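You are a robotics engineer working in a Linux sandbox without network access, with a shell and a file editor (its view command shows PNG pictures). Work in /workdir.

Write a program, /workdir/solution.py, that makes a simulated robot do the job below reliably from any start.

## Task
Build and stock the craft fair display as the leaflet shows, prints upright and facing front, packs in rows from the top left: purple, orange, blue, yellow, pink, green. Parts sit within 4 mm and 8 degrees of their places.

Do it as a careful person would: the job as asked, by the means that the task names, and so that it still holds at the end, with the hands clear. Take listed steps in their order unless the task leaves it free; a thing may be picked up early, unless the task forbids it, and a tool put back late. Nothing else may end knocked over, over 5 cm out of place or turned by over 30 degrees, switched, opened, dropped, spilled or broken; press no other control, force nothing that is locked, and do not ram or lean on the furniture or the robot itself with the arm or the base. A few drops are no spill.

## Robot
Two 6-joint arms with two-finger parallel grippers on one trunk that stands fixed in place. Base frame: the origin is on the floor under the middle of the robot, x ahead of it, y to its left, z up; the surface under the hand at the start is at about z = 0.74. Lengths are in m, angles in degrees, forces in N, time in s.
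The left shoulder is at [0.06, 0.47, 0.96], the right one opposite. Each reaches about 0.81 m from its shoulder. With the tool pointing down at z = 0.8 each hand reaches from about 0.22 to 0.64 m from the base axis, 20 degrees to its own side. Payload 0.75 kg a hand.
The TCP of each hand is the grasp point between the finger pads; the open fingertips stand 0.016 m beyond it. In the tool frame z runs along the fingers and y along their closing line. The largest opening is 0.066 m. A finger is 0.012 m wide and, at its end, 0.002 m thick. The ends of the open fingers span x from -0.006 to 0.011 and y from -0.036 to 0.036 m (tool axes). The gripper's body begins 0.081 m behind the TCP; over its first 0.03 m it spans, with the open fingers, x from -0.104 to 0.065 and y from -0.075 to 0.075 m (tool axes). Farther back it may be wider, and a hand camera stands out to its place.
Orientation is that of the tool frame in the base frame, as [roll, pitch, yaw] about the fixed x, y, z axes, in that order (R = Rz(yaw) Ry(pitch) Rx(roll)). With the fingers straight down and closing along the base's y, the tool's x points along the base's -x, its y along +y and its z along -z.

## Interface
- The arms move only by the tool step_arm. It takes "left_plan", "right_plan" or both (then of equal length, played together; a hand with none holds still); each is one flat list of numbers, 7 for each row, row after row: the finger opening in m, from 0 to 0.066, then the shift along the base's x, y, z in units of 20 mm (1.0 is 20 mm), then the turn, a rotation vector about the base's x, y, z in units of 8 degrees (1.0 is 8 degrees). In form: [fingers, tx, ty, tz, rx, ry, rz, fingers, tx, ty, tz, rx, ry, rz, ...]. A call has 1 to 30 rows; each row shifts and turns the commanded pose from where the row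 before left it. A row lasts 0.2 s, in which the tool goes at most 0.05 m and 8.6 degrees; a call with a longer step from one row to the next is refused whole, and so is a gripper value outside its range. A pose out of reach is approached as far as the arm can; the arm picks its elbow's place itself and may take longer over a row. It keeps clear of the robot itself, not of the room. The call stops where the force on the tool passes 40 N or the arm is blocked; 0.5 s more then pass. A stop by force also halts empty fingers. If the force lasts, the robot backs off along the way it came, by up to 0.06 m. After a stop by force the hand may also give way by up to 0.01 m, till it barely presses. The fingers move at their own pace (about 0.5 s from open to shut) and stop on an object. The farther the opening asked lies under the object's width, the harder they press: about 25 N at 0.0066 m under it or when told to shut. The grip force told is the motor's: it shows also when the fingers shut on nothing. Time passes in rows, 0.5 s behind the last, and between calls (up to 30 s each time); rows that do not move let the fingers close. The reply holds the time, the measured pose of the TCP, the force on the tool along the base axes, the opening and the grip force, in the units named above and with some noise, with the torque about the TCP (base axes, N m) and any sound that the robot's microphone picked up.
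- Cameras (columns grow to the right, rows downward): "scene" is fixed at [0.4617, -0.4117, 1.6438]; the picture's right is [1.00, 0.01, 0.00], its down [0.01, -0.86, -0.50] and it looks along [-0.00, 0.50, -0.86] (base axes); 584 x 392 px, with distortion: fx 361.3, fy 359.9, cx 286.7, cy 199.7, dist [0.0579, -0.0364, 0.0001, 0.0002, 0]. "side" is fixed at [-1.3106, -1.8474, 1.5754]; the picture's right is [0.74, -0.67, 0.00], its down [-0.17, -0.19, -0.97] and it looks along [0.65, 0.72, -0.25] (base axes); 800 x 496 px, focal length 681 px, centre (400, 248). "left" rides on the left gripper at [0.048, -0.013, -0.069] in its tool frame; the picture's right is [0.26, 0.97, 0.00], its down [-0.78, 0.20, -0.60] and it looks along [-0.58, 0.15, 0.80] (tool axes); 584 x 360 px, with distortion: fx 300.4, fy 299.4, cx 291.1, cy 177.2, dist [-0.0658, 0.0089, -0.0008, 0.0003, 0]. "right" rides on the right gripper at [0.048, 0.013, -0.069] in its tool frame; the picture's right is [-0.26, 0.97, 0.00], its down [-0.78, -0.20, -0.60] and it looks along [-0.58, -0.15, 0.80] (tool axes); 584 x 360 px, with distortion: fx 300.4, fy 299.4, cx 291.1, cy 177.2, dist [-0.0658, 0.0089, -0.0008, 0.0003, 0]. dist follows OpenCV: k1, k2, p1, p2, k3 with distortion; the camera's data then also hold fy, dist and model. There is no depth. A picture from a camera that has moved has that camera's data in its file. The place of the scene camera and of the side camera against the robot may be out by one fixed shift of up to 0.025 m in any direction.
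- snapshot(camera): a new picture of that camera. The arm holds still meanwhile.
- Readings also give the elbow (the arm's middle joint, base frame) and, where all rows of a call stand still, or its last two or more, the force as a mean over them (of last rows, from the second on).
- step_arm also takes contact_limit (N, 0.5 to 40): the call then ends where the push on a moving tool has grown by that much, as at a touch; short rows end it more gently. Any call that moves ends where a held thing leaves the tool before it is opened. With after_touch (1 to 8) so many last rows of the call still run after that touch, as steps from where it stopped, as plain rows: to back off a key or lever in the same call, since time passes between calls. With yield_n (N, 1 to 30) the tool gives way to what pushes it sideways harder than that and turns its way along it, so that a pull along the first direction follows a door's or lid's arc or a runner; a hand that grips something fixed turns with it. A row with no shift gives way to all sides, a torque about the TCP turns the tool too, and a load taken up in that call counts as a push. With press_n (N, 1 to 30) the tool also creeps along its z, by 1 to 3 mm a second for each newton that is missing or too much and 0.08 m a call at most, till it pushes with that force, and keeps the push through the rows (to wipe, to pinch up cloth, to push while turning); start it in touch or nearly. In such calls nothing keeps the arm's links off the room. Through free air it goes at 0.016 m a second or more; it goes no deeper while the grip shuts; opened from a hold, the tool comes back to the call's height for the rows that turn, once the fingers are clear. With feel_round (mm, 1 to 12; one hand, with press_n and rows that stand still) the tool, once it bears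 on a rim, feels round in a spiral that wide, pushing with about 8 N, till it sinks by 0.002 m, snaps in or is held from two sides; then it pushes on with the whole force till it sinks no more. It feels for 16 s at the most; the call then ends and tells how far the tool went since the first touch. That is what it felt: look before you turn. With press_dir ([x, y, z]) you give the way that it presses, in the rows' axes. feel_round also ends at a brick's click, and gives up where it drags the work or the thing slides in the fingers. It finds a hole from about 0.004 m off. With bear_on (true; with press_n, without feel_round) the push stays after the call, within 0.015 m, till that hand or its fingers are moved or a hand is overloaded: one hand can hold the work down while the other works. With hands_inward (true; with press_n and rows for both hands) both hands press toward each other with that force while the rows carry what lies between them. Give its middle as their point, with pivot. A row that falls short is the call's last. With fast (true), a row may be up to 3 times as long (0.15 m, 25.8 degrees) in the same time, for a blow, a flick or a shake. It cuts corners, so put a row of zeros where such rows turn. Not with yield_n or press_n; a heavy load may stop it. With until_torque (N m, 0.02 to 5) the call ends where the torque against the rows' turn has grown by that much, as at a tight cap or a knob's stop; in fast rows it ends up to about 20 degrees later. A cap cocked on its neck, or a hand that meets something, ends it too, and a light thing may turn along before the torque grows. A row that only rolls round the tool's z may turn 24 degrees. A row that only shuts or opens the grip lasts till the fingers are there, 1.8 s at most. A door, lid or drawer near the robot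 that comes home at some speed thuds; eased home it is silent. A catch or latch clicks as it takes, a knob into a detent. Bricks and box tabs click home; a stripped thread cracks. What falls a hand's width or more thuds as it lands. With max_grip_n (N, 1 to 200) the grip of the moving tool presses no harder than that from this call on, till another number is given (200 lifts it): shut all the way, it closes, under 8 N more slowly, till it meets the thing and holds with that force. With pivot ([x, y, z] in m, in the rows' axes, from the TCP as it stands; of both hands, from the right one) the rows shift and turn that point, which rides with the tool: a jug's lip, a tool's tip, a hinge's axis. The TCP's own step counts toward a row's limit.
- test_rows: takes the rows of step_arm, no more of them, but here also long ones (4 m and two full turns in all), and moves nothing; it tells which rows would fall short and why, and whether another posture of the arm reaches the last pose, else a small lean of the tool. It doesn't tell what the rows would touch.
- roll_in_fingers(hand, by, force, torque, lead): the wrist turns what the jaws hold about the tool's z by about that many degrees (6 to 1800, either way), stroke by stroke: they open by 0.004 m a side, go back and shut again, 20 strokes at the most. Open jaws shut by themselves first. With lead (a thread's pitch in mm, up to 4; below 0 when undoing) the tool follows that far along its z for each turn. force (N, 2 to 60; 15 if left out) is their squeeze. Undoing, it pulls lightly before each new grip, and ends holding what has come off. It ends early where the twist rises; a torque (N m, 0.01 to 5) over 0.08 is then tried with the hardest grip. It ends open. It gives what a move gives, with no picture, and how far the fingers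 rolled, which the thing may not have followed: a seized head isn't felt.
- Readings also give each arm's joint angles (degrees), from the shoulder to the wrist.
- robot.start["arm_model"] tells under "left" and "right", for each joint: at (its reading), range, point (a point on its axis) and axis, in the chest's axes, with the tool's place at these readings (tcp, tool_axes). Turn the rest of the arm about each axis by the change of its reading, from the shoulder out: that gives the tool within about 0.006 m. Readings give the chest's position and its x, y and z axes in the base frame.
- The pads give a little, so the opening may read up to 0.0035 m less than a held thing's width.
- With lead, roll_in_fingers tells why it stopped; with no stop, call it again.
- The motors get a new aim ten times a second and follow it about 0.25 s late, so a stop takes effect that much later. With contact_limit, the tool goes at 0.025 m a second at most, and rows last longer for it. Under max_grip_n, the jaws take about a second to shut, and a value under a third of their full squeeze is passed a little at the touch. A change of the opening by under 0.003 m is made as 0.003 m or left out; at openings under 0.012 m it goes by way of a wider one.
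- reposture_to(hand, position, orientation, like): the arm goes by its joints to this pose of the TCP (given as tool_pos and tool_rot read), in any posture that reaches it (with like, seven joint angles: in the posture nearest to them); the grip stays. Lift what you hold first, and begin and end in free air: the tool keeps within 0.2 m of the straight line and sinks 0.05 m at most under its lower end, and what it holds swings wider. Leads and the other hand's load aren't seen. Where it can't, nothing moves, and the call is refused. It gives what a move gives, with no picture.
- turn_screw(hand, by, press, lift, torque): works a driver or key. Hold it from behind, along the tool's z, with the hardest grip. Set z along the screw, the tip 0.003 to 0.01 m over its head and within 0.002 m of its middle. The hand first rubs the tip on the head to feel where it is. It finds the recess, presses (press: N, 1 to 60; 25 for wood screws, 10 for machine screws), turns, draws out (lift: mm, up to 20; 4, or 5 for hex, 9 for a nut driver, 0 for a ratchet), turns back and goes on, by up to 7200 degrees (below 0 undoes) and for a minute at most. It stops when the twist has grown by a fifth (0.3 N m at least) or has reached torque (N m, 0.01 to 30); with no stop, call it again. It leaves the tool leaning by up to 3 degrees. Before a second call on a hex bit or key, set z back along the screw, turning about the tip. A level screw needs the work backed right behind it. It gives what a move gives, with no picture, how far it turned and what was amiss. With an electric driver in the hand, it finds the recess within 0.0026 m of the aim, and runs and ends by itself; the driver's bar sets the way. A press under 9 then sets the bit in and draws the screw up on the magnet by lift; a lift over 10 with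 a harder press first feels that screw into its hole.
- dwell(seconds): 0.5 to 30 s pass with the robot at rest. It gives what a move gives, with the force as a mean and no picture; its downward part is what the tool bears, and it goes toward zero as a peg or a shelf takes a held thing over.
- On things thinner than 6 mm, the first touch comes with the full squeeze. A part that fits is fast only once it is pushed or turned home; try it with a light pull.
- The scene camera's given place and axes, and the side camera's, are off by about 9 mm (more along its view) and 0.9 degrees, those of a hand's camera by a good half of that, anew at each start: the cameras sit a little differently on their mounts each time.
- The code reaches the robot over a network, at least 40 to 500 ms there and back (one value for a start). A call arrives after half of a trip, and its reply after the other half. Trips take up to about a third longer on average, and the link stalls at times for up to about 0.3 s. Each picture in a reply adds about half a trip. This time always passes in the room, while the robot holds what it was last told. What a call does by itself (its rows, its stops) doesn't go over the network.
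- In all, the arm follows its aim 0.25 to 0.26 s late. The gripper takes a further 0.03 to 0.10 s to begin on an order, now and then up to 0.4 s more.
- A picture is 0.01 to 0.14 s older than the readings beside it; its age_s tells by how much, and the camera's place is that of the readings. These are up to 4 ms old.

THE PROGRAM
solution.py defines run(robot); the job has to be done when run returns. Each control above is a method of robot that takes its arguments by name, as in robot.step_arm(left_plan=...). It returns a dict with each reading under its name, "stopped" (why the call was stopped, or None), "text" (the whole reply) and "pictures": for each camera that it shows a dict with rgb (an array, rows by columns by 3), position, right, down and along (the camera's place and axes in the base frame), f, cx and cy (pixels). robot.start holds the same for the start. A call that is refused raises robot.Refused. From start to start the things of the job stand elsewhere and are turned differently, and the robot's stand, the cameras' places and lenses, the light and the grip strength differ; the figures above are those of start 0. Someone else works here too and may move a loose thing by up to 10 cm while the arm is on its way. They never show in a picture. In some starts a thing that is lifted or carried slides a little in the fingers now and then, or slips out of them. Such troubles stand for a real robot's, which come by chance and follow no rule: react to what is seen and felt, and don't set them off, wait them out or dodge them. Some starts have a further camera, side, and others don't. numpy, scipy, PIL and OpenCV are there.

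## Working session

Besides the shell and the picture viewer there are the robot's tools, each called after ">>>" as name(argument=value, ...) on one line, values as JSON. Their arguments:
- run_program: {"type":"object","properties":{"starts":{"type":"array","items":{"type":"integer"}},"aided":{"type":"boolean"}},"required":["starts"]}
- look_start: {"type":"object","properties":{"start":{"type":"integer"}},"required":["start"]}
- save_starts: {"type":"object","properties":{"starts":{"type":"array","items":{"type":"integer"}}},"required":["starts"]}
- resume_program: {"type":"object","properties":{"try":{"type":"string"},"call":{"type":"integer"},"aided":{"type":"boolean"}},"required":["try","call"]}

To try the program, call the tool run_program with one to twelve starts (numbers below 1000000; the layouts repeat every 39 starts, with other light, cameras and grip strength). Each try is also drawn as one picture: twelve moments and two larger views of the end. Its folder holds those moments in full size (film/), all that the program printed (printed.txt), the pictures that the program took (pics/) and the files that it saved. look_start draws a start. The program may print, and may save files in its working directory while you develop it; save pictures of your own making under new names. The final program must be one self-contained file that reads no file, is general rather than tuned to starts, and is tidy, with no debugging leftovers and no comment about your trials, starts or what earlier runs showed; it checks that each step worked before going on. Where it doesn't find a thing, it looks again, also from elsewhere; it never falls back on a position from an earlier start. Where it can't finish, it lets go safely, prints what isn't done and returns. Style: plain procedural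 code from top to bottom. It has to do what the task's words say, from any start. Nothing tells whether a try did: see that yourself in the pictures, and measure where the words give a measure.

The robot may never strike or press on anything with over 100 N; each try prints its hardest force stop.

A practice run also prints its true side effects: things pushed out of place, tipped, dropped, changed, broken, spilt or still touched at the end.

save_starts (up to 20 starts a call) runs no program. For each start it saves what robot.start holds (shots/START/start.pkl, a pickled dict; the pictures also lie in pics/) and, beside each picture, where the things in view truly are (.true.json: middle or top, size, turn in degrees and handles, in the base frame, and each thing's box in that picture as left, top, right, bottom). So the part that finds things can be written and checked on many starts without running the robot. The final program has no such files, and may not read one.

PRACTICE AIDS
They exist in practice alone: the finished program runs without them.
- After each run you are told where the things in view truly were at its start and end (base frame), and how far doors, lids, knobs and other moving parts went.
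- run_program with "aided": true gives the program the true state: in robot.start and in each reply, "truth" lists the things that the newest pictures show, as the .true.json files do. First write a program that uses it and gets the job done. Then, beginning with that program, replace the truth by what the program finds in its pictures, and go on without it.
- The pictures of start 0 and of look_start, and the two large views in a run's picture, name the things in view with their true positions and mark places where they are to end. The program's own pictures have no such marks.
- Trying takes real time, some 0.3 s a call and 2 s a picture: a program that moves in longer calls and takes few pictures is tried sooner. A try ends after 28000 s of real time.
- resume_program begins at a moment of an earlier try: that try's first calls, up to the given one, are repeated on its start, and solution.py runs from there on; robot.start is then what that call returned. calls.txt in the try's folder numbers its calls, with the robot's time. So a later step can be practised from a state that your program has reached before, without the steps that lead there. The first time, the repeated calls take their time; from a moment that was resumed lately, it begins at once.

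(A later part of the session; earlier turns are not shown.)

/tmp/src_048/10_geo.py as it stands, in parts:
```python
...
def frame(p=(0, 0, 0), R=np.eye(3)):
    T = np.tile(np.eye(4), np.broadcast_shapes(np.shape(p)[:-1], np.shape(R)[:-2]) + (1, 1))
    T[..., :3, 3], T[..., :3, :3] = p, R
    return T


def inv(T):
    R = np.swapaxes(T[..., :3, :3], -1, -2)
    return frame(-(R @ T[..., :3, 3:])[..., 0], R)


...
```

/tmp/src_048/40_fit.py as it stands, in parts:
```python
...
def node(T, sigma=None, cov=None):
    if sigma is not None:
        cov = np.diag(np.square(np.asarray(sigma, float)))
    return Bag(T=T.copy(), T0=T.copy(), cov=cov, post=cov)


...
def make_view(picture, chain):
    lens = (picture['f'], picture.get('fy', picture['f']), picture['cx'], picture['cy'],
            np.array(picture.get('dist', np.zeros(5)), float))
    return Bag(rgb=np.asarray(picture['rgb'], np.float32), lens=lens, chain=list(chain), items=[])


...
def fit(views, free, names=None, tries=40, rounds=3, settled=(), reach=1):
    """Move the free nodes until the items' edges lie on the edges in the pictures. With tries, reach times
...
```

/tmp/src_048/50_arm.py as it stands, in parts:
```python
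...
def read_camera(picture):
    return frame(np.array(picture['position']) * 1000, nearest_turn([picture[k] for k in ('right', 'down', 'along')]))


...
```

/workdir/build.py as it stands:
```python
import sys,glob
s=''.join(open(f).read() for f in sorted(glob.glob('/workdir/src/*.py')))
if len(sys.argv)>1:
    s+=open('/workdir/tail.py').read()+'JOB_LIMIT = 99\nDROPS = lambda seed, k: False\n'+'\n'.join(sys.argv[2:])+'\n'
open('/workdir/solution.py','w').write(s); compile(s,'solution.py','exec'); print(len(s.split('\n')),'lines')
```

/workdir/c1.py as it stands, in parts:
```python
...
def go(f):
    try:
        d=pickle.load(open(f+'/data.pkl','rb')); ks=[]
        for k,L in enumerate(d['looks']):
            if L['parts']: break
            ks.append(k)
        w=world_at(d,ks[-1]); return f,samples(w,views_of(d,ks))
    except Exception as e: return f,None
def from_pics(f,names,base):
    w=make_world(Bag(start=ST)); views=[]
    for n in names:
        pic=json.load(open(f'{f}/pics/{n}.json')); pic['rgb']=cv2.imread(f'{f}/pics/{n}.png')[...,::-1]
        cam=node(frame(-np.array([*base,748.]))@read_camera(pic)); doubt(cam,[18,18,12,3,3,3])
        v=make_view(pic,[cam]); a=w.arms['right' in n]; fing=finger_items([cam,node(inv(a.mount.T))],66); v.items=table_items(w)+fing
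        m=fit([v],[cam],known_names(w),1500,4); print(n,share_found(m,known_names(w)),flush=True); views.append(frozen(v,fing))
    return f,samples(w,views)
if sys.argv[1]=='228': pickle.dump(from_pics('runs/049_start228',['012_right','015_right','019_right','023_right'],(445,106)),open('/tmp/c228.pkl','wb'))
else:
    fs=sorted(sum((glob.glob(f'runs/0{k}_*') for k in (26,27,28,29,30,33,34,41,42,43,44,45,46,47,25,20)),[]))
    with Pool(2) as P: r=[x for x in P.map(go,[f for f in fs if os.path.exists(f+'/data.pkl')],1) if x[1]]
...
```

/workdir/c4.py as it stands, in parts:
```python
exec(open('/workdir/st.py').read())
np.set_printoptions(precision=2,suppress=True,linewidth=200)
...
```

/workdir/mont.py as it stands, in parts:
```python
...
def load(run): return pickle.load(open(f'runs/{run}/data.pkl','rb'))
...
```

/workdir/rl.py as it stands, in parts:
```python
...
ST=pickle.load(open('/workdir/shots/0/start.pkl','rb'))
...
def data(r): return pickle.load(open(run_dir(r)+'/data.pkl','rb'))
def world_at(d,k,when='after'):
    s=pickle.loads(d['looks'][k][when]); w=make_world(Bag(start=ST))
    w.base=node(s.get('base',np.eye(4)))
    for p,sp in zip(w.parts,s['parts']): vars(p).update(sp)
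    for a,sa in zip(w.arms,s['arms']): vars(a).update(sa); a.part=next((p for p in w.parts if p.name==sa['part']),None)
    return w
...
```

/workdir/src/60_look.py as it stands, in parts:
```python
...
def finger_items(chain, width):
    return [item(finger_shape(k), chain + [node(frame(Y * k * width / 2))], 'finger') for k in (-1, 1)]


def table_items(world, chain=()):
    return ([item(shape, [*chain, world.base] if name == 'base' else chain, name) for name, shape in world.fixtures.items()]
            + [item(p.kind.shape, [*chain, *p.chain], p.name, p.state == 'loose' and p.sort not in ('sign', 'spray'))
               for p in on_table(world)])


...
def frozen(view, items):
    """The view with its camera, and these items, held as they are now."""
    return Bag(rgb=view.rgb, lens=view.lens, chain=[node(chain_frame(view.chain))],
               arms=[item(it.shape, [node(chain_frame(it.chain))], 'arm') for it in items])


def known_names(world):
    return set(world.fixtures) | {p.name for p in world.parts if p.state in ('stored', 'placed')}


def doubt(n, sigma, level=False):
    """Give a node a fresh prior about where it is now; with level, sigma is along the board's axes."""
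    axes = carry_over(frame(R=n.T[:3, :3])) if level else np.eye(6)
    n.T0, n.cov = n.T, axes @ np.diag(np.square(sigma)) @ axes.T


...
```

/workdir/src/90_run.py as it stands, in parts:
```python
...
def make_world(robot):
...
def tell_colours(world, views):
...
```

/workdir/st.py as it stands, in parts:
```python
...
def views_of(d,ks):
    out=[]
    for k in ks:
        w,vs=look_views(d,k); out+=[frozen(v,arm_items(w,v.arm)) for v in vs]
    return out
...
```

```bash
cd /workdir && diff -ru /tmp/src_048 src; wc -l src/*
```

```text
diff -ru /tmp/src_048/30_kit.py src/30_kit.py
--- /tmp/src_048/30_kit.py	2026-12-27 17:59:57.625505992 +0000
+++ src/30_kit.py	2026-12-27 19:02:43.002878818 +0000
@@ -68,7 +68,7 @@
 PACK_HOLDERS = [(x, y, 2) for x in (-115, -20, 75) for y in (-315, -393)]
 SHELF_HEIGHT, NOTCH_DEPTH, PACK_DEPTH, HOLDER_DEPTH = 22, 5, 14, 12
 PRINTED = ('sign', 'pack', 'tag')
-PACK_HUES = {'purple': 272, 'orange': 22, 'blue': 208, 'yellow': 48, 'pink': 335, 'green': 140}
+PACK_HUES = {'purple': 274, 'orange': 29, 'blue': 213, 'yellow': 48, 'pink': 350, 'green': 130}
 
 
 def fixture_shapes():
diff -ru /tmp/src_048/60_look.py src/60_look.py
--- /tmp/src_048/60_look.py	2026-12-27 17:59:57.625588592 +0000
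+++ src/60_look.py	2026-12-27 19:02:43.003566178 +0000
@@ -198,7 +198,7 @@
 
 # ---------------------------------------------------------------- finding the board and the loose parts
 
-MAT_HEIGHT = 748
+MAT_HEIGHT, MAT_TINT = 748, np.array([0.97, 0.99, 1.03])
 CELL, FIELD, STRAY = 3.0, ((-260, 280), (-570, 570)), 200
 
 
@@ -206,6 +206,15 @@
     return np.stack(np.meshgrid(np.arange(*x, step), np.arange(*y, step), 0.0, indexing='ij'), -1)[:, :, 0]
 
 
+def white_of(view):
+    """The colour of white: that of the table, with the tint of the mat where the table is overexposed."""
+    table, mat = (view.rgb[::2, ::2][view.shows == name] for name in ('table', 'mat'))
+    white = np.median(table, 0) if len(table) > 200 else np.full(3, 180.0)
+    if (white.max() > 240 or len(table) <= 200) and len(mat) > 200:
+        return unit((np.median(mat, 0) + 1) / MAT_TINT) * length(white)
+    return white
+
+
 def survey_view(view):
     """Note for each second pixel which known item it shows and how far off that is,
     and for each pixel whether known things account for an edge there."""
@@ -215,7 +224,7 @@
     view.depth = cv2.erode(np.minimum(depth, 1e4).astype(np.float32).reshape(pixels.shape[:2]), np.ones((3, 3)))
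     view.shows = np.array([it.name for it in view.items] + [''])[which].reshape(pixels.shape[:2])
     view.tones = np.array([it.shape.tone for it in view.items] + [MIXED])[which].reshape(pixels.shape[:2])
-    view.white = np.median(view.rgb[::2, ::2][view.shows == 'table'], 0) if (view.shows == 'table').sum() > 200 else np.full(3, 180.0)
+    view.white = white_of(view)
     plain = [it.name for it in view.items if it.name.split()[0] in ('table', 'mat', 'base', 'side', 'shelf')]
     busy = np.kron(~np.isin(view.shows, plain + ['']), np.ones((2, 2), np.uint8))
     edged = [k for k, it in enumerate(view.items) if len(it.shape.p)]
@@ -315,14 +324,15 @@
     return np.exp(-(((found - hue + 180) % 360 - 180) / 22) ** 2) * np.clip(strength / 0.3, 0, 1) ** 2
 
 
-def colour_votes(views, part):
-    """How much of each of the packs' colours the part shows."""
-    votes = np.full(len(PACK_HUES), 0.1)
+def colour_misfits(views, part):
+    """How far the part's mean hue is from each of the packs' colours. Squared, so that a colour cast keeps their order."""
+    total = 0j
     for view in views:
         colours = view.rgb[::2, ::2][view.shows == part.name]
         if len(colours):
-            votes += [likeness(view, colours, hue).sum() for hue in PACK_HUES.values()]
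-    return votes / votes.sum()
+            hue, strength = hue_and_strength(view, colours)
+            total += (np.exp(1j * np.radians(hue)) * np.clip(strength / 0.3, 0, 1) ** 2).sum()
+    return np.angle(total * np.exp(-1j * np.radians(list(PACK_HUES.values())))) ** 2 * min(abs(total) / 30, 1)
 
 
 def outline_guesses(world, views, kind, rest, count):
diff -ru /tmp/src_048/70_plan.py src/70_plan.py
--- /tmp/src_048/70_plan.py	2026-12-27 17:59:57.625537052 +0000
+++ src/70_plan.py	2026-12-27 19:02:43.004091818 +0000
@@ -394,6 +394,20 @@
     return min(100, *((cost + grip_costs(part.kind, grips)).min() for _, grips, cost, _ in ways_to_take(world, part, pose, obstacles)))
 
 
+def plan_push(world, part, spot, up, shifts):
+    """How shut fingertips can bear on a spot of the part while it goes through the shifts, as a plan; None if they can't."""
+    R = Rotation.random(2000, np.random.default_rng(world.effort)).as_matrix()
+    R = R[R[:, :, 2] @ up < -0.65]
+    presses = Bag(T=frame(spot + POISE * up, R) @ frame(-FINGERTIP), width=np.zeros(len(R), int), cost=10 + 10 * R[:, :, 2] @ up,
+                  lean=np.eye(4), sink=0)
+    costs = presses.cost + np.max([[station_costs(arm, part.kind, presses, T, HOVER, standing(world, part))[0] for arm in world.arms]
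+                                   for T in pose_of(part) @ frame(shifts)], 0)
+    a, k = np.unravel_index(costs.argmin(), costs.shape)
+    if costs[a, k] < 60:
+        return Bag(cost=costs[a, k], part=part, arm=world.arms[a], grip=some_grips(presses, [k]), up=up, shift=shifts[-1])
+    return None
+
+
 def plan_slide(world, part):
     """How a lying part that offers no grip can be slid to where it does, as a plan; None if it can't."""
     pose, shape, points, obstacles = pose_of(part), part.kind.shape, part.kind.cloud.bundles.reshape(-1, 3), standing(world, part)
@@ -407,16 +421,10 @@
         astray = box_distance(world.fixtures['mat'], put(poses, shape.centre) * [1, 1, 0] - Z)
         options += [(ease(world, part, poses[k], obstacles) + astray[k] + k / 3, shifts[:k + 1])
                     for k in (2, 4, 7, 11, 16, 23, 30) if room[1:k + 1].min() > 0]
-    R = Rotation.random(2000, np.random.default_rng(world.effort)).as_matrix()
-    R = R[R[:, :, 2] @ up < -0.65]
-    spot = points.mean(0) + up * ((shape.centre - points.mean(0)) @ up + shape.half[axis] + POISE)
-    presses = Bag(T=frame(spot, R) @ frame(-FINGERTIP), width=np.zeros(len(R), int), cost=10 + 10 * R[:, :, 2] @ up,
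-                  lean=np.eye(4), sink=0)
+    spot = points.mean(0) + up * ((shape.centre - points.mean(0)) @ up + shape.half[axis])
     for price, shifts in sorted(options, key=lambda option: option[0])[:12]:
-        stops = pose @ frame(np.linspace(shifts[0], shifts[-1], 2 + len(shifts) // 5))
-        costs = presses.cost + np.max([[station_costs(arm, part.kind, presses, T, HOVER, obstacles)[0] for arm in world.arms]
-                                       for T in stops], 0)
-        a, k = np.unravel_index(costs.argmin(), costs.shape)
-        if price < 100 and costs[a, k] < 60 and shape.half[axis] < 20:
-            return Bag(cost=costs[a, k], part=part, arm=world.arms[a], grip=some_grips(presses, [k]), up=up, shift=shifts[-1])
+        if price < 100 and shape.half[axis] < 20:
+            plan = plan_push(world, part, spot, up, np.linspace(shifts[0], shifts[-1], 2 + len(shifts) // 5))
+            if plan:
+                return plan
     return None
diff -ru /tmp/src_048/80_skill.py src/80_skill.py
--- /tmp/src_048/80_skill.py	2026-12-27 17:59:57.625554892 +0000
+++ src/80_skill.py	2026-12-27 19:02:43.004335358 +0000
@@ -145,8 +145,8 @@
     move(world)
 
 
-def slide(world, plan):
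-    """Press the shut fingertips on the part, and slide it by the planned shift; the soft arm trails its aim."""
+def push(world, plan):
+    """Press the shut fingertips on the part, and move it by the planned shift; sideways, the soft arm trails its aim."""
     arm, part = plan.arm, plan.part
     come_near(world, plan)
     pose, T = pose_of(part), plan.grip.T[0]
@@ -154,8 +154,8 @@
     glide(arm, pose @ T)
     move(world)
     if line_up(world, arm, pose @ T, lambda: gap(pose @ T, arm.node.T)[0] / 2):
-        down = -(POISE + PRESS) * plan.up
-        for shift, step in [(down, 4), (down + plan.shift + TRAIL * unit(plan.shift), 6), (plan.shift, 4)]:
+        down, lead = -(POISE + PRESS) * plan.up, TRAIL * unit(plan.shift * (plan.up == 0))
+        for shift, step in [(down, 4), (down + plan.shift + lead, 6), (plan.shift, 4)]:
             glide(arm, pose @ frame(shift) @ T, step)
             pause(arm, 2)
         move(world, [arm])
@@ -195,9 +195,9 @@
     return min((pose_of(part) @ spin(2, t) for t in part.kind.turns), key=lambda T: gap(T, goal)[1])
 
 
-def in_place(part, job):
+def in_place(part, job, within=3.8):
     points, T = np.vstack([part.kind.seat, part.kind.shape.centre]), way_round(part, job.goal)
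-    return length(put(T, points) - put(job.goal, points)).max() < 3.8 and gap(T, job.goal)[1] < 7
+    return length(put(T, points) - put(job.goal, points)).max() < within and gap(T, job.goal)[1] < 7
 
 
 def watch_post(world, watcher, points, others, frontal):
diff -ru /tmp/src_048/90_run.py src/90_run.py
--- /tmp/src_048/90_run.py	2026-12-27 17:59:57.625571852 +0000
+++ src/90_run.py	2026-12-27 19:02:43.004872488 +0000
@@ -36,7 +36,7 @@
     """The leaflet's steps, in its order."""
     def job(name, sort, goal, rests_on=(), colour=None):
         return Bag(name=name, sort=sort, goal=goal, rests_on=list(rests_on), colour=colour, state='placed', part=None,
-                   askew=False, setbacks=0)
+                   askew=False, setbacks=0, presses=0)
 
     sides = [job(f'{name} side', 'side', frame((0, y, 3))) for name, y in zip(('left', 'right'), SIDE_SLOTS)]
     shelves = [job(f'{name} shelf', 'shelf', frame((x, 0, z - NOTCH_DEPTH)), sides)
@@ -182,7 +182,7 @@
         if plan is None:
             plan = plan_slide(world, parts[job.setbacks % len(parts)]) if job.setbacks else None
             if plan:
-                slide(world, plan)
+                push(world, plan)
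             raise Setback(f'the {plan.part.name} had to be slid to where it can be taken' if plan else 'no way to take the part')
         part = plan.part
         carry(world, plan, job, ends)
@@ -280,8 +280,8 @@
     packs = [p for p in on_table(world) if p.sort == 'pack' and p.state != 'placed']
     taken = [p.colour for p in world.parts if p.sort == 'pack' and p.state in ('placed', 'held')]
     survey(world, views)
-    votes = np.array([colour_votes(views, p) for p in packs]).reshape(-1, len(PACK_HUES))
-    for i, j in zip(*linear_sum_assignment(votes - 9 * np.isin(list(PACK_HUES), taken), maximize=True)):
+    misfits = np.array([colour_misfits(views, p) for p in packs]).reshape(-1, len(PACK_HUES))
+    for i, j in zip(*linear_sum_assignment(misfits + 100 * np.isin(list(PACK_HUES), taken))):
         packs[i].colour = list(PACK_HUES)[j]
 
 
@@ -331,6 +331,26 @@
         overview(world, views, times, 100)
 
 
+def press_down(world, jobs):
+    """If a side stands lifted in its slot, press it home by a shelf that lies on it. Tells whether that was tried."""
+    near = [(job, part) for job in jobs for part in on_table(world)
+            if part.sort == job.sort and part.colour == job.colour and in_place(part, job, 16)]
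+    shelves = sorted((part for _, part in near if part.sort == 'shelf'), key=lambda part: abs(pose_of(part)[0, 3]))
+    for job, side in near:
+        lifted = put(pose_of(side), side.kind.seat)[:, 2].max() - job.goal[2, 3]
+        if job.sort == 'side' and lifted > 2.5 and job.presses < 3:
+            for shelf in shelves[job.presses:] + shelves[:job.presses]:
+                end = np.sign(put(inv(pose_of(shelf)), job.goal[:3, 3])[1])
+                plan = plan_push(world, shelf, np.array([0, 80 * end, SHELF_HEIGHT]), Z, np.outer([0, -POISE], Z))
+                if plan:
+                    job.presses, plan.shift = job.presses + 1, -min(lifted + 3, 12) * Z
+                    push(world, plan)
+                    for place, part in near:
+                        set_down(part, place.goal, 'placed')
+                    return True
+    return False
+
+
 def build(world, jobs):
     """Work through the jobs. At first, after each setback and at the end, look over the whole table."""
     stale = True
@@ -343,6 +363,8 @@
                 get_clear(world)
                 if not holder(world):
                     take_stock(world, jobs, None if has_bearings(world) else get_bearings(world))
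+                    while press_down(world, jobs):
+                        take_stock(world, jobs)
                 stale = False
                 if all(job.part for job in jobs):
                     return
    90 src/10_geo.py
   174 src/20_shape.py
   237 src/30_kit.py
   242 src/40_fit.py
   224 src/50_arm.py
   502 src/60_look.py
   430 src/70_plan.py
   305 src/80_skill.py
   400 src/90_run.py
  2604 total
```

```bash
cd /workdir && cat st.py | head -60; cat > c5.py <<'E'
exec(open('/workdir/st.py').read())
import json
from multiprocessing import Pool
WANT=['purple','green','yellow','orange','pink','blue']
def cols(w,views):
    for p in w.parts:
        if p.sort=='pack': p.colour=None; p.state='stored'
    tell_colours(w,views); return [p.colour for p in w.parts if p.sort=='pack']
def go(f):
    try:
        d=pickle.load(open(f+'/data.pkl','rb')); ks=[]
        for k,L in enumerate(d['looks']):
            if L['parts']: break
            ks.append(k)
        w=world_at(d,ks[-1]); c=cols(w,views_of(d,ks)); return f,c==WANT,c
    except Exception as e: return f,None,repr(e)
def from_pics(f,names,base):
    w=make_world(Bag(start=ST)); views=[]
    for n in names:
        pic=json.load(open(f'{f}/pics/{n}.json')); pic['rgb']=cv2.imread(f'{f}/pics/{n}.png')[...,::-1]
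        cam=node(frame(-np.array([*base,748.]))@read_camera(pic)); doubt(cam,[18,18,12,3,3,3])
        v=make_view(pic,[cam]); a=w.arms['right' in n]; fing=finger_items([cam,node(inv(a.mount.T))],66); v.items=table_items(w)+fing
        m=fit([v],[cam],known_names(w),1500,4); views.append(frozen(v,fing))
    return f,cols(w,views)
print(from_pics('runs/049_start228',['012_right','015_right','019_right','023_right'],(445,106)),flush=True)
fs=sorted(sum((glob.glob(f'runs/0{k}_*') for k in (45,46,47)),[]))
with Pool(2) as P:
    for x in P.map(go,[f for f in fs if os.path.exists(f+'/data.pkl')],1): print(x)
E
python build.py dev; export OMP_NUM_THREADS=1; time python c5.py
```

```text
# helpers to redo take_stock offline
exec(open('/workdir/rl.py').read())
def views_of(d,ks):
    out=[]
    for k in ks:
        w,vs=look_views(d,k); out+=[frozen(v,arm_items(w,v.arm)) for v in vs]
    return out
def jobs_for(w):
    jobs=make_jobs()
    for j in jobs:
        f=[p for p in on_table(w) if p.sort==j.sort and p.colour==j.colour and in_place(p,j)]
        if f: j.part=f[0]; f[0].job=j
    return jobs
def crop(v,c,r,scale,names=None):
    pc=put(inv(chain_frame(v.chain)),c); px=project(v,pc)
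    if pc[2]<20 or not in_picture(v,px): return None
    R=r*v.lens[0]/pc[2]; im=draw(v,scale,names,flip=False); x0,y0=np.maximum(px-R,0)*scale; x1,y1=(px+R)*scale
    return cv2.resize(im[int(y0):int(y1),int(x0):int(x1)],(380,380))
2733 lines
('runs/049_start228', ['purple', 'green', 'yellow', 'orange', 'pink', 'blue'])
('runs/045_start170', True, ['purple', 'green', 'yellow', 'orange', 'pink', 'blue'])
('runs/045_start171', True, ['purple', 'green', 'yellow', 'orange', 'pink', 'blue'])
('runs/045_start172', True, ['purple', 'green', 'yellow', 'orange', 'pink', 'blue'])
('runs/045_start173', True, ['purple', 'green', 'yellow', 'orange', 'pink', 'blue'])
('runs/045_start174', True, ['purple', 'green', 'yellow', 'orange', 'pink', 'blue'])
('runs/045_start175', True, ['purple', 'green', 'yellow', 'orange', 'pink', 'blue'])
('runs/045_start176', True, ['purple', 'green', 'yellow', 'orange', 'pink', 'blue'])
('runs/045_start177', True, ['purple', 'green', 'yellow', 'orange', 'pink', 'blue'])
('runs/045_start178', True, ['purple', 'green', 'yellow', 'orange', 'pink', 'blue'])
('runs/045_start179', True, ['purple', 'green', 'yellow', 'orange', 'pink', 'blue'])
('runs/045_start180', True, ['purple', 'green', 'yellow', 'orange', 'pink', 'blue'])
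('runs/045_start181', True, ['purple', 'green', 'yellow', 'orange', 'pink', 'blue'])
('runs/046_start182', True, ['purple', 'green', 'yellow', 'orange', 'pink', 'blue'])
('runs/046_start183', True, ['purple', 'green', 'yellow', 'orange', 'pink', 'blue'])
('runs/046_start184', True, ['purple', 'green', 'yellow', 'orange', 'pink', 'blue'])
('runs/046_start185', True, ['purple', 'green', 'yellow', 'orange', 'pink', 'blue'])
('runs/046_start186', True, ['purple', 'green', 'yellow', 'orange', 'pink', 'blue'])
('runs/046_start187', True, ['purple', 'green', 'yellow', 'orange', 'pink', 'blue'])
('runs/046_start188', True, ['purple', 'green', 'yellow', 'orange', 'pink', 'blue'])
('runs/046_start189', True, ['purple', 'green', 'yellow', 'orange', 'pink', 'blue'])
('runs/046_start190', True, ['purple', 'green', 'yellow', 'orange', 'pink', 'blue'])
('runs/046_start210', True, ['purple', 'green', 'yellow', 'orange', 'pink', 'blue'])
('runs/046_start212', True, ['purple', 'green', 'yellow', 'orange', 'pink', 'blue'])
('runs/046_start216', True, ['purple', 'green', 'yellow', 'orange', 'pink', 'blue'])
('runs/047_start191', True, ['purple', 'green', 'yellow', 'orange', 'pink', 'blue'])
('runs/047_start192', True, ['purple', 'green', 'yellow', 'orange', 'pink', 'blue'])
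('runs/047_start193', True, ['purple', 'green', 'yellow', 'orange', 'pink', 'blue'])
('runs/047_start194', True, ['purple', 'green', 'yellow', 'orange', 'pink', 'blue'])
('runs/047_start195', True, ['purple', 'green', 'yellow', 'orange', 'pink', 'blue'])
('runs/047_start196', True, ['purple', 'green', 'yellow', 'orange', 'pink', 'blue'])
('runs/047_start197', True, ['purple', 'green', 'yellow', 'orange', 'pink', 'blue'])
('runs/047_start198', True, ['purple', 'green', 'yellow', 'orange', 'pink', 'blue'])
('runs/047_start199', True, ['purple', 'green', 'yellow', 'orange', 'pink', 'blue'])
('runs/047_start200', True, ['purple', 'green', 'yellow', 'orange', 'pink', 'blue'])
('runs/047_start201', True, ['purple', 'green', 'yellow', 'orange', 'pink', 'blue'])
('runs/047_start221', True, ['purple', 'green', 'yellow', 'orange', 'pink', 'blue'])
real	0m17.705s
user	0m29.223s
sys	0m1.100s
```

```bash
cd /workdir && cat runs/049_start219/printed.txt; sed -n 195,240p runs/049_start219/calls.txt | cut -c1-160; wc -l runs/049_start219/calls.txt
```

```text
sign: the sign does not sit right
left side: no way to take the part
left side: no way to take the part
left side: no way to take the part
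left side: no way to take the part
left side: no way to take the part
left side: no way to take the part
left side: no way to take the part
Not done: left side, bottom shelf, middle shelf, top shelf, sign, purple pack, orange pack, blue pack, yellow pack, pink pack, green pack, tester spray, price tag
195 372.5 s step_arm
196 372.5 s snapshot
197 372.6 s snapshot
198 375.9 s step_arm
199 375.9 s snapshot
200 376.0 s snapshot
201 378.5 s step_arm
202 379.7 s step_arm
203 380.9 s step_arm
204 381.9 s step_arm
205 382.9 s step_arm
206 383.8 s step_arm
207 385.2 s step_arm
208 386.4 s step_arm
209 388.6 s step_arm
210 389.8 s step_arm
211 392.3 s step_arm
212 393.7 s step_arm
213 393.8 s snapshot
214 393.9 s snapshot
215 396.1 s step_arm
216 398.3 s step_arm
217 398.4 s snapshot
218 398.5 s snapshot
219 405.2 s step_arm
220 405.3 s snapshot
221 405.5 s snapshot
222 409.1 s step_arm
223 409.1 s snapshot
224 409.4 s snapshot
225 415.4 s step_arm
226 415.5 s snapshot
227 415.7 s snapshot
228 420.1 s step_arm
229 420.3 s snapshot
230 420.5 s snapshot
231 424.1 s step_arm
232 424.2 s snapshot
233 424.4 s snapshot
234 431.7 s step_arm
235 431.8 s snapshot
236 432.1 s snapshot
237 435.1 s step_arm
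238 435.2 s snapshot
239 435.5 s snapshot
240 439.8 s step_arm
284 runs/049_start219/calls.txt
```

```bash
cd /workdir && cat tail.py; cat build.py
```

```text
# ================================================================ DEV TAIL
import pickle, time, os, traceback, re
np.set_printoptions(precision=2, suppress=True, linewidth=200)
DEV = Bag(f=None, clock=0, n=0, pics=[], calls=[], world=None, truth=None, t0=time.time(), looks=[], depth=0, drop=None, dropped=set())
def log(*a):
    print('%6.1f' % DEV.clock, *a, file=DEV.f, flush=True)
class Spy:
    def __init__(s, r): s.r, s.start, s.Refused = r, r.start, r.Refused
    def __getattr__(s, name):
        def call(**kw):
            t = time.time(); dropped = False
            if name == 'step_arm' and DEV.drop and DEV.drop[0] + '_plan' in kw:
                key = DEV.drop[0] + '_plan'; busy = np.flatnonzero(np.abs(np.reshape(kw[key], (-1, 7))[:, 1:]).max(1) > 0.05); n = len(busy)
                if n > DEV.drop[1] + 1 and busy[DEV.drop[1] + 1] < 26:
                    kw = {k: np.reshape(v, (-1, 7))[:busy[DEV.drop[1] + 1] + 1].copy() for k, v in kw.items()}
                    kw[key][-2:, 0] = min(0.066, DEV.drop[2] / 1000 + 0.016)
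                    kw = {k: [float(x) for x in np.vstack([v, [[v[-1, 0]] + [0] * 6] * 3]).ravel()] for k, v in kw.items()}
                    DEV.drop, dropped = None, key
                else: DEV.drop[1] = max(DEV.drop[1] - n, 2)
            rep = getattr(s.r, name)(**kw); DEV.n += 1
            if dropped:
                rep = s.r.step_arm(**{dropped: [0.0] * 21}); rep['stopped'] = 'DEV DROP'
            DEV.clock = rep.get('clock', DEV.clock); DEV.last = rep
            if 'truth' in rep: DEV.truth = rep['truth']
            DEV.calls.append((name, kw, {k: v for k, v in rep.items() if k != 'pictures'}, time.time() - t))
            if rep.get('stopped'): log('  STOPPED', rep['stopped'])
            for line in rep['text'].split('\n'):
                if not re.match(r'(clock|left_|right_|chest|left joints|right joints|stops so far|taken|stopped)', line): log('  TEXT', line[:200])
            return rep
        return call
def draw(view, scale=1.5):
    im = cv2.resize(np.clip(view.rgb, 0, 255).astype(np.uint8), None, fx=scale, fy=scale, interpolation=cv2.INTER_CUBIC)
    s = edge_samples(view, [k for k, it in enumerate(view.items) if len(it.shape.p)], 4)
    if len(s.p):
        wh, we = edge_candidates(view, s, 3, 2); ok = (we * np.exp(-.5 * (wh / .5) ** 2)).sum(1) > .1
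        for p, o in zip(s.pixel, ok):
            x, y = ((p + .5) * scale - .5); cv2.circle(im, (int(x * 16), int(y * 16)), 14, (0, 255, 0) if o else (255, 0, 0), -1, cv2.LINE_AA, 4)
    return np.ascontiguousarray(im[::-1, ::-1])
def snapshot_state(world):
    return dict(base=world.base.T, arms=[{k: (v if k not in ('part',) else (v and v.name)) for k, v in vars(a).items() if k not in ('rows', 'stated_mounts')} for a in world.arms],
                parts=[dict(name=p.name, sort=p.sort, state=p.state, colour=p.colour, ways=p.ways, seen=p.seen, home=p.home and Bag(goal=p.home.goal, state=p.home.state, rests_on=[]), chain=p.chain, node=p.node) for p in world.parts])
_hand_view = hand_view
def hand_view(world, arm):
    v = _hand_view(world, arm); DEV.pics.append((DEV.n, arm.name, v.rgb.astype(np.uint8), v.lens, arm.q.copy(), arm.width)); return v
_look = look
def look(world, arms, parts=(), tries=30, **kw):
    before = pickle.dumps(snapshot_state(world)); old = [pose_of(p) for p in parts]; tools = [a.node.T for a in arms]; t = time.process_time()
    m = _look(world, arms, parts, tries, **kw); t = time.process_time() - t
    DEV.looks.append(dict(n=DEV.n, arms=[a.name for a in arms], parts=[p.name for p in parts], before=before, after=pickle.dumps(snapshot_state(world)), pics=list(range(len(DEV.pics) - len(arms), len(DEV.pics))), truth=DEV.truth))
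    out = ['  look#%d n%d' % (len(DEV.looks) - 1, DEV.n), '%.1fs' % t, 'known %.2f/%d' % share_found(m, known_names(world) - {p.name for p in parts})]
    for a, T in zip(arms, tools): out += [a.name[0], to_six(inv(T) @ a.node.T).round(1)]
    log(*out)
    for p in on_table(world):
        if refutes(m, p): log('       REFUTED', p.name, p.state, '%.2f/%d' % share_found(m, [p.name]))
    for p, T in zip(parts, old):
        log('      ', p.name, p.state, '%.2f/%d' % share_found(m, [p.name]), 'at', to_six(pose_of(p)).round(1), 'moved', to_six(inv(T) @ pose_of(p)).round(1), *(['slip', to_six(p.node.T).round(1)] if p.state == 'held' else []), *([p.ways.round()] if len(p.ways) > 1 and p is parts[0] else []))
    return m
_play = play
def play(world, touching=()):
    want = {a.name: (a.plan[-1], len(a.rows)) for a in world.arms if a.rows}
    r = _play(world, touching)
    for a in world.arms:
        if a.name in want:
            q, n = want[a.name]; T = tool_at(a, q)
            log('    play n%d' % DEV.n, a.name[0], n, 'at', a.node.T[:3, 3].round(1), 'miss', (a.node.T - T)[:3, 3].round(1), 'dq', (a.q - q).round(2), 'w %.1f' % a.width, 'F', np.array(DEV.last[a.name + '_ft_force']))
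    return r
def gs(g): T = g.T[0]; return 'lean%d sink%d w%d p%s a%s c%s' % (to_six(g.lean)[4], g.sink, g.width[0], put(T, PAD).round().astype(int), T[:3, 2].round(2), T[:3, 0].round(2))
def traced(name, describe):
    f = globals()[name]
    def g(*a, **kw):
        log(name.upper(), describe(*a, **kw), 'real %.0f' % (time.time() - DEV.t0))
        try: return f(*a, **kw)
        except Setback as e: log('SETBACK in', name, e); raise
    globals()[name] = g
_pick_up = pick_up
def pick_up(world, plan):
    _pick_up(world, plan); job = next(j for j in DEV.jobs if not j.part)
    if DROPS(DEV.seed, [j.name for j in DEV.jobs].index(job.name)) and job.name not in DEV.dropped and plan.part.sort == job.sort:
        DEV.dropped.add(job.name); DEV.drop = [plan.arm.name, int(DEV.rng.integers(2, 11)), plan.arm.width]; log('WILL DROP', plan.part.name, DEV.drop)
class Enough(BaseException): pass
_do_job = do_job
def do_job(world, jobs, job):
    if [j.name for j in jobs].index(job.name) >= JOB_LIMIT: raise Enough
    return _do_job(world, jobs, job)
traced('do_job', lambda w, js, j: j.name)
traced('pick_up', lambda w, p: '%s %s cost %.1f %s' % (p.part.name, p.arm.name, p.cost, gs(p.grip)))
traced('hand_over', lambda w, p: '%s at %s' % (gs(p.taken), to_six(p.meeting).round()))
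traced('put_in', lambda w, a, j, way: '%s %s to %s' % (a.name, gs(held_grip(a)), j.goal[:3, 3].round()))
traced('put_back', lambda w, js: '')
traced('get_clear', lambda w: '')
_find_route = find_route
def find_route(arm, goal, obstacles):
    r = _find_route(arm, goal, obstacles)
    if r[1] > 0: log('  SHORT', arm.name, '%.1f' % r[1])
    return r
_take_stock = take_stock
def take_stock(world, jobs, views=None):
    log('TAKE_STOCK'); t = time.process_time(); _take_stock(world, jobs, views)
    log('  stock %.0fs' % (time.process_time() - t), [(p.name, p.state, p.colour) for p in world.parts if p.state == 'missing' or (p.sort == 'pack' and DEV.n < 60)])
    for p in world.parts:
        if p.state == 'loose' or (p.state == 'placed' and not p.job): log('       ', p.name, p.state, pose_of(p)[:3, 3].round(1), Rotation.from_matrix(pose_of(p)[:3, :3]).as_euler('yxz', degrees=True).round(1))
_follow_base = follow_base
def follow_base(world, jobs, views):
    was = world.base.T; _follow_base(world, jobs, views)
    if world.base.T is not was: log('  BASE MOVED', to_six(world.base.T).round(1))
traced('look_round', lambda w, v, p: p.name)
_make_world = make_world
def make_world(robot):
    DEV.world = _make_world(robot); return DEV.world
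_make_jobs = make_jobs
def make_jobs():
    DEV.jobs = _make_jobs(); return DEV.jobs
_run = run
def run(robot):
    DEV.f = open('log.txt', 'w'); DEV.truth0 = DEV.truth = robot.start.get('truth'); DEV.t0 = time.time()
    DEV.seed = int(abs(sum(robot.start['left_tool_pos']) + 7 * sum(robot.start['right_tool_pos'])) * 1e4); DEV.rng = np.random.default_rng(DEV.seed)
    try: _run(Spy(robot))
    except Enough: print('enough')
    except Exception: print(traceback.format_exc()[-1200:]); log(traceback.format_exc())
    for a in DEV.world.arms: log(a.name, 'errors', a.errors[6:], 'mount', to_six(inv(a.mount.T0) @ a.mount.T), 'board', to_six(a.shoulder @ inv(a.base)))
    pics = [(n, name, cv2.imencode('.png', rgb)[1], lens, q, w) for n, name, rgb, lens, q, w in DEV.pics]
    pickle.dump(dict(pics=pics, calls=DEV.calls, looks=DEV.looks, truth0=DEV.truth0), open('data.pkl', 'wb'))
    print('sim %.0f s, real %.0f s, cpu %.0f s, from %s, calls %d, done %d' % (DEV.clock, time.time() - DEV.t0, time.process_time(), time.strftime('%H:%M:%S', time.gmtime(DEV.t0)), DEV.n, sum(bool(j.part) for j in DEV.jobs)))
import sys,glob
s=''.join(open(f).read() for f in sorted(glob.glob('/workdir/src/*.py')))
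if len(sys.argv)>1:
    s+=open('/workdir/tail.py').read()+'JOB_LIMIT = 99\nDROPS = lambda seed, k: False\n'+'\n'.join(sys.argv[2:])+'\n'
open('/workdir/solution.py','w').write(s); compile(s,'solution.py','exec'); print(len(s.split('\n')),'lines')
```

```bash
cd /workdir && grep -n "start" src/*.py; sed -n 1,75p src/50_arm.py; grep -n "def calibrate_cameras" -A32 src/60_look.py; head -20 rl.py
```

```text
src/40_fit.py:196:def settle(m, starts, mean, info, widths):
src/40_fit.py:197:    """Pull each start toward the edge candidates, ever more narrowly. Gives the results and their scores."""
src/40_fit.py:198:    d, J = starts.copy(), m.J
src/40_fit.py:229:            starts = rng.standard_normal((tries, size)) @ np.linalg.cholesky(prior).T * searched
src/40_fit.py:230:            starts[0] = 0
src/40_fit.py:232:            d, score, A, like = settle(m, starts, mean, info, np.geomspace(np.resize([top, top, 0.5 * top + 0.4], tries), 0.8, 10))
src/50_arm.py:120:def make_arm(start, name, side):
src/50_arm.py:121:    shoulder, model = frame(SHOULDER * [1, side, 1]), start['arm_model'][name]
src/50_arm.py:126:              width=start[name + '_width'] * 1000, reading=tool, stated_mounts=[], sent=(tool, np.zeros(6)),
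src/50_arm.py:177:    start = tool_at(arm, arm.plan[-1])
src/50_arm.py:178:    move = to_six(inv(start) @ T)
src/50_arm.py:180:    path, reached = stretch_for(arm, start @ from_six(np.outer(np.arange(1, n + 1) / n, move)))
src/70_plan.py:93:    start, rng = arm.plan[-1], np.random.default_rng(0)
src/70_plan.py:94:    ends = np.array([start, goal])
src/70_plan.py:115:    pairs = list(itertools.product(escapes(arm, start), escapes(arm, goal)))
src/70_plan.py:116:    detours = np.clip((start + goal) / 2 + rng.normal([-8, -20, 10, 0, 0, 0], [15, 15, 15, 20, 20, 20], (12, 6)), LOW, HIGH)
src/70_plan.py:117:    plain = sorted(([start, a, b, goal] for a, b in pairs), key=duration)
src/70_plan.py:118:    roundabout = sorted(([start, a, c, b, goal] for a, b in pairs for c in detours), key=duration)
src/70_plan.py:373:    best, starts, rng = None, [], np.random.default_rng(world.effort)
src/70_plan.py:377:            starts.append((cost + grip_costs(part.kind, grips), q, part, arm, grips))
src/70_plan.py:384:        for cost, q, part, arm, grips in sorted(starts, key=lambda s: s[0].min()):
src/90_run.py:26:                arms=[make_arm(robot.start, 'left', -1), make_arm(robot.start, 'right', 1)])
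src/90_run.py:225:    scenes = [scene_view(world, world.robot.start['pictures']['scene'])]

# ---------------------------------------------------------------- the arms: kinematics and their errors
# q is always as the motors read it. The pictures tell where the shoulder stands on the board,
# and how the true joints and the true tool differ from the readings.

SHOULDER, ELBOW, FOREARM, WRIST_TO_TCP = np.array([60, -470, 960]), np.array([59.5, 0, 300]), 300, 199.8
JOINTS = [(2, 0 * Z), (1, 0 * Z), (1, ELBOW), (2, FOREARM * Z), (1, 0 * Z), (2, 0 * Z)]
LOW, HIGH = np.array([-170, -95, 22, -165, 13, -168]), np.array([170, 66, 165, 165, 120, 168])
MOUNTS = {'left': [47.82, -12.71, -69.54, -31.16, -23.97, 72.44], 'right': [47.92, 12.8, -69.62, -25.68, -33.36, 100.79]}
ERROR_SIZES = np.r_[18, 18, 5, 0.15, 0.15, 1.5, spread(1.2, 0.25), 1.5, 1, 1, 3, 2.5, 3, 0.01, 0.3, 0.3, 1, 1, 0.01]
UNMODELLED = np.diag(np.square(spread(0.35, 0.08)))


def links(side, q):
    """The frames of the six joints and of the tool, from the shoulder."""
    frames = [np.eye(4)]
    for j, (axis, step) in enumerate(JOINTS):
        frames.append(frames[-1] @ frame(step) @ spin(axis, q[..., j] * (side if axis == 2 else 1)))
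    return frames[1:] + [frames[-1] @ frame(WRIST_TO_TCP * Z)]


def solve_joints(side, T):
    """Joints that bring the tool to T, from the shoulder; beyond its reach the arm is stretched."""
    wrist = T[..., :3, 3] - WRIST_TO_TCP * T[..., :3, 2]
    upper, crook = length(ELBOW), np.arctan2(ELBOW[0], ELBOW[2])
    bend = np.arccos(np.clip((length(wrist) ** 2 - upper ** 2 - FOREARM ** 2) / (2 * upper * FOREARM), -1, 1))
    lift = (np.arctan2(length(wrist[..., :2]), wrist[..., 2]) - crook
            - np.arctan2(FOREARM * np.sin(bend), upper + FOREARM * np.cos(bend)))
    q1, q2, q3 = np.degrees([np.arctan2(wrist[..., 1], wrist[..., 0]), lift, bend + crook])
    M = spin(1, -q2 - q3) @ spin(2, -q1) @ T
    q4, q5, q6 = np.degrees([np.arctan2(M[..., 1, 2], M[..., 0, 2]), np.arccos(np.clip(M[..., 2, 2], -1, 1)),
                             np.arctan2(M[..., 2, 1], -M[..., 2, 0])])
    return np.stack([side * q1, q2, q3, side * q4, q5, side * q6], -1)


def leverage(side, q):
    """The lever of the hand's weight about each joint, in half metres."""
    frames = links(side, q)
    weight = put(frames[-1], -100 * Z)
    return np.stack([np.cross(F[..., :3, axis], F[..., :3, 3] - weight)[..., 2] * (side if axis == 2 else 1)
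                     for F, (axis, _) in zip(frames, JOINTS)], -1) / 500


def error_model(arm, errors):
    """The errors are those of the shoulder's place, of the tool, of the joints' zeros, and the joints' sag."""
    return dict(side=arm.side, errors=errors, base=arm.first_base @ from_six(errors[:6]), tip=from_six(errors[6:12]),
                rest=np.zeros(6))


def joint_errors(arm, q):
    return arm.errors[12:18] + arm.errors[18:] * leverage(arm.side, q) + arm.rest


def arm_frames(arm, q):
    """Where the upper arm, the forearm and the tool truly are on the board."""
    frames = links(arm.side, q + joint_errors(arm, q))
    return arm.base @ frames[1], arm.base @ frames[2], arm.base @ frames[-1] @ arm.tip


def tool_at(arm, q):
    return arm_frames(arm, q)[2]


def joints_for(arm, T):
    q = solve_joints(arm.side, inv(arm.base) @ T @ inv(arm.tip))
    return q - joint_errors(arm, q - arm.errors[12:18])


def take_pose(arm, T):
    """Take in a reading of the tool's pose in the robot's frame."""
    q = solve_joints(arm.side, inv(arm.shoulder) @ T)
    arm.q, arm.rest = q, arm.rest * np.exp(-length(q - arm.q) / 40)
    arm.node.T = tool_at(arm, q)


178:def calibrate_cameras(world):
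179-    """Find how each hand's camera sits, from the outline of its fingers against the bright room."""
180-    views = {arm.name: [] for arm in world.arms}
181-    for k, (bend, opening) in enumerate([(45, 66), (45, 36), (25, 66), (60, 50), (30, 30), (70, 66)]):
182-        for arm in world.arms:
183-            set_opening(arm, opening)
184-            follow(arm, [arm.q, np.r_[PARKED[:4], bend, 25 * (k // 2)]])
185-        play(world)
186-        sure = k > 0
187-        for arm in world.arms:
188-            view = hand_view(world, arm)
189-            view.chain, view.items = [arm.mount], finger_items([], arm.width)
190-            views[arm.name].append(view)
191-            if k > 0:
192-                arm.mount.T = arm.mount.T0
193-                m = fit(views[arm.name], [arm.mount], tries=200, rounds=4)
194-                sure &= m is not None and m.found.mean() > 0.5 and np.sqrt(np.diag(m.cov)[:3]).max() < 0.7
195-        if sure:
196-            return
197-
198-
199-# ---------------------------------------------------------------- finding the board and the loose parts
200-
201-MAT_HEIGHT, MAT_TINT = 748, np.array([0.97, 0.99, 1.03])
202-CELL, FIELD, STRAY = 3.0, ((-260, 280), (-570, 570)), 200
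203-
204-
205-def cells(x, y, step):
206-    return np.stack(np.meshgrid(np.arange(*x, step), np.arange(*y, step), 0.0, indexing='ij'), -1)[:, :, 0]
207-
208-
209-def white_of(view):
210-    """The colour of white: that of the table, with the tint of the mat where the table is overexposed."""
# helpers for logged runs
exec(open('/workdir/dev.py').read()); exec(src('10','20','30','40','50','60','70','8','90'))
import os
if os.path.exists('/tmp/kinds.pkl') and os.path.getmtime('/tmp/kinds.pkl')>os.path.getmtime('/workdir/src/30_kit.py'): K=pickle.load(open('/tmp/kinds.pkl','rb'))
else: K=part_kinds(); pickle.dump(K,open('/tmp/kinds.pkl','wb'))
part_kinds=lambda:K
ST=pickle.load(open('/workdir/shots/0/start.pkl','rb'))
def run_dir(r): return sorted(glob.glob(f'/workdir/runs/{r}*'))[0]
def data(r): return pickle.load(open(run_dir(r)+'/data.pkl','rb'))
def world_at(d,k,when='after'):
    s=pickle.loads(d['looks'][k][when]); w=make_world(Bag(start=ST))
    w.base=node(s.get('base',np.eye(4)))
    for p,sp in zip(w.parts,s['parts']): vars(p).update(sp)
    for a,sa in zip(w.arms,s['arms']): vars(a).update(sa); a.part=next((p for p in w.parts if p.name==sa['part']),None)
    return w
def pic_view(d,i,w):
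    n,name,png,lens,q,width=d['pics'][i]; arm=w.arms[name=='right']
    v=Bag(rgb=cv2.imdecode(png,cv2.IMREAD_COLOR).astype(np.float32),lens=lens,chain=[arm.node,arm.mount],arm=arm,q=q,width=width); v.items=table_items(w)+arm_items(w,arm); return v
def look_views(d,k,when='after'):
    w=world_at(d,k,when); return w,[pic_view(d,i,w) for i in d['looks'][k]['pics']]
```

```bash
cd /workdir && sed -n 118,135p src/50_arm.py; tail -5 runs/049_start219/calls.txt; python - <<'E'
import pickle
st=pickle.load(open('/workdir/shots/0/start.pkl','rb'))
open('/tmp/resume_tail.py','w').write('''
_run3 = run
def run(robot):
    class R:
        Refused = robot.Refused
        start = {'arm_model': %r, **robot.start, **robot.snapshot(camera='scene')}
        def __getattr__(s, n): return getattr(robot, n)
    _run3(R())
''' % (st['arm_model'],))
E
python build.py dev "$(cat /tmp/resume_tail.py)" "traced('push', lambda w, p: '%s %s %s %s' % (p.part.name, p.arm.name, gs(p.grip), p.shift))"; tail -c 600 solution.py
```

```text
def make_arm(start, name, side):
    shoulder, model = frame(SHOULDER * [1, side, 1]), start['arm_model'][name]
    tool = frame(np.array(model['tcp']) * 1000 + SHOULDER[2] * Z, nearest_turn(model['tool_axes']))
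    q = solve_joints(side, inv(shoulder) @ tool)
    arm = Bag(name=name, side=side, shoulder=shoulder, node=node(tool), q=q, plan=[q], rows=[], part=None, grip_width=None,
              aim=tool, aim_known=False, bias=np.zeros(6), biases=[np.zeros(6)], heading=np.zeros(6), opening=WIDE_OPEN,
              width=start[name + '_width'] * 1000, reading=tool, stated_mounts=[], sent=(tool, np.zeros(6)),
              mount=node(from_six(MOUNTS[name]), [3.5, 3.5, 7, 0.4, 0.4, 0.4]))
    place_arm(arm, shoulder)
    return arm


# ---------------------------------------------------------------- moving
# Rows are queued for each arm and then played together. A joint stays short of its aim by a slack that
# depends on the way it last went, by a droop under the hand's weight, and by a bias that is learned
# from each stop in free air.
280 522.4 s snapshot
281 522.7 s snapshot
282 526.2 s step_arm
283 526.2 s snapshot
284 535.2 s step_arm
2741 lines
3336, -0.115, 0.1526]], 'axis': [[0.0, 0.0, 1.0], [-0.792, 0.6105, 0.0], [0.0, 0.0, 0.0], [-0.792, 0.6105, 0.0], [0.6102, 0.7917, -0.0307], [-0.792, 0.6105, 0.0003], [-0.0098, -0.0122, -0.9999]], 'slides': [False, False, False, False, False, False, False], 'tcp': [0.3328, -0.1161, 0.0576], 'tool_axes': [[-1.0, -0.0041, 0.009], [-0.0043, 0.9999, -0.0122], [-0.009, -0.0122, -0.9999]]}}, **robot.start, **robot.snapshot(camera='scene')}
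        def __getattr__(s, n): return getattr(robot, n)
    _run3(R())
traced('push', lambda w, p: '%s %s %s %s' % (p.part.name, p.arm.name, gs(p.grip), p.shift))
```

```bash
cd /workdir && python - <<'E'
import pickle, numpy as np
from scipy.spatial.transform import Rotation
st=pickle.load(open('/workdir/shots/0/start.pkl','rb'))
print(Rotation.from_euler('xyz',st['right_tool_rot'],degrees=True).as_matrix().T.round(4), st['arm_model']['right']['tool_axes'])
open('/tmp/resume_tail.py','w').write('''
_run3 = run
def run(robot):
    rep = {**robot.start, **robot.snapshot(camera='scene')}
    rep['arm_model'] = {n: dict(tcp=np.array(rep[n + '_tool_pos']) - [0, 0, 0.96], tool_axes=Rotation.from_euler('xyz', rep[n + '_tool_rot'], degrees=True).as_matrix().T) for n in ('left', 'right')}
    class R:
        Refused = robot.Refused
        start = rep
        def __getattr__(s, n): return getattr(robot, n)
    _run3(R())
''')
E
python build.py dev "$(cat /tmp/resume_tail.py)" "traced('push', lambda w, p: '%s %s %s %s' % (p.part.name, p.arm.name, gs(p.grip), p.shift))"
```

```text
[[-1.     -0.0035  0.0087]
 [-0.0036  0.9999 -0.0122]
 [-0.0087 -0.0122 -0.9999]] [[-1.0, -0.0041, 0.009], [-0.0043, 0.9999, -0.0122], [-0.009, -0.0122, -0.9999]]
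2743 lines
```

>>> resume_program(try="049_start219", call=284)

```text
start 219: the program ran to its end; ended at 1581 s after 261 calls; force stops 0; side effects: none; picture: runs/050_start219/film.png
truly, at the start (base frame, m): stepped side middle [0.511, -0.149, 0.831], turned -90.0 degrees; stepped side middle [0.511, -0.197, 0.831], turned -90.0 degrees; slotted shelf middle [0.33, 0.367, 0.759], turned 106.0 degrees; slotted shelf middle [0.622, 0.442, 0.759], turned 88.0 degrees; slotted shelf middle [0.528, 0.354, 0.759], turned -102.0 degrees; navy sign middle [0.58, 0.366, 0.782], turned -90.0 degrees; pink sticker pack middle [0.57, -0.259, 0.781], turned -90.0 degrees; green sticker pack middle [0.38, -0.337, 0.781], turned -90.0 degrees; blue sticker pack middle [0.57, -0.337, 0.781], turned -90.0 degrees; yellow sticker pack middle [0.475, -0.259, 0.781], turned -90.0 degrees; purple sticker pack middle [0.38, -0.259, 0.781], turned -90.0 degrees; orange sticker pack middle [0.475, -0.337, 0.781], turned -90.0 degrees; price tag middle [0.365, 0.186, 0.78], turned -90.0 degrees; purple tester spray middle [0.318, -0.12, 0.799], turned 71.0 degrees; display base middle [0.495, 0.056, 0.755], turned -90.0 degrees; display board middle [0.465, 0.056, 0.752], turned -90.0 degrees
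truly, at the end (base frame, m): stepped side middle [0.495, -0.027, 0.831], turned -93.0 degrees; stepped side middle [0.503, 0.143, 0.831], turned -93.0 degrees; slotted shelf middle [0.332, 0.377, 0.759], turned -90.0 degrees; slotted shelf middle [0.527, 0.055, 0.828], turned -93.0 degrees; slotted shelf middle [0.489, 0.055, 0.804], turned 88.0 degrees; navy sign middle [0.559, 0.059, 0.908], turned -93.0 degrees; pink sticker pack middle [0.57, -0.259, 0.781], turned -90.0 degrees; green sticker pack middle [0.38, -0.337, 0.781], turned -90.0 degrees; blue sticker pack middle [0.57, -0.337, 0.781], turned -90.0 degrees; yellow sticker pack middle [0.475, -0.259, 0.781], turned -90.0 degrees; purple sticker pack middle [0.38, -0.259, 0.781], turned -90.0 degrees; orange sticker pack middle [0.475, -0.337, 0.781], turned -90.0 degrees; price tag middle [0.365, 0.186, 0.78], turned -90.0 degrees; purple tester spray middle [0.318, -0.12, 0.799], turned 71.0 degrees
left side: stopped: stopped in row 17 (left hand): the arm was blocked (hand on something outside); the commanded pose is now the measured one
left side: the part is not found
left side: the part is not found
left side: no way to take the part
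left side: no way to take the part
left side: no way to take the part
left side: no way to take the part
Not done: left side, right side, bottom shelf, middle shelf, top shelf, purple pack, orange pack, blue pack, yellow pack, pink pack, green pack, tester spray, price tag
sim 1581 s, real 1955 s, cpu 914 s, from 19:14:52, calls 260, done 1
```

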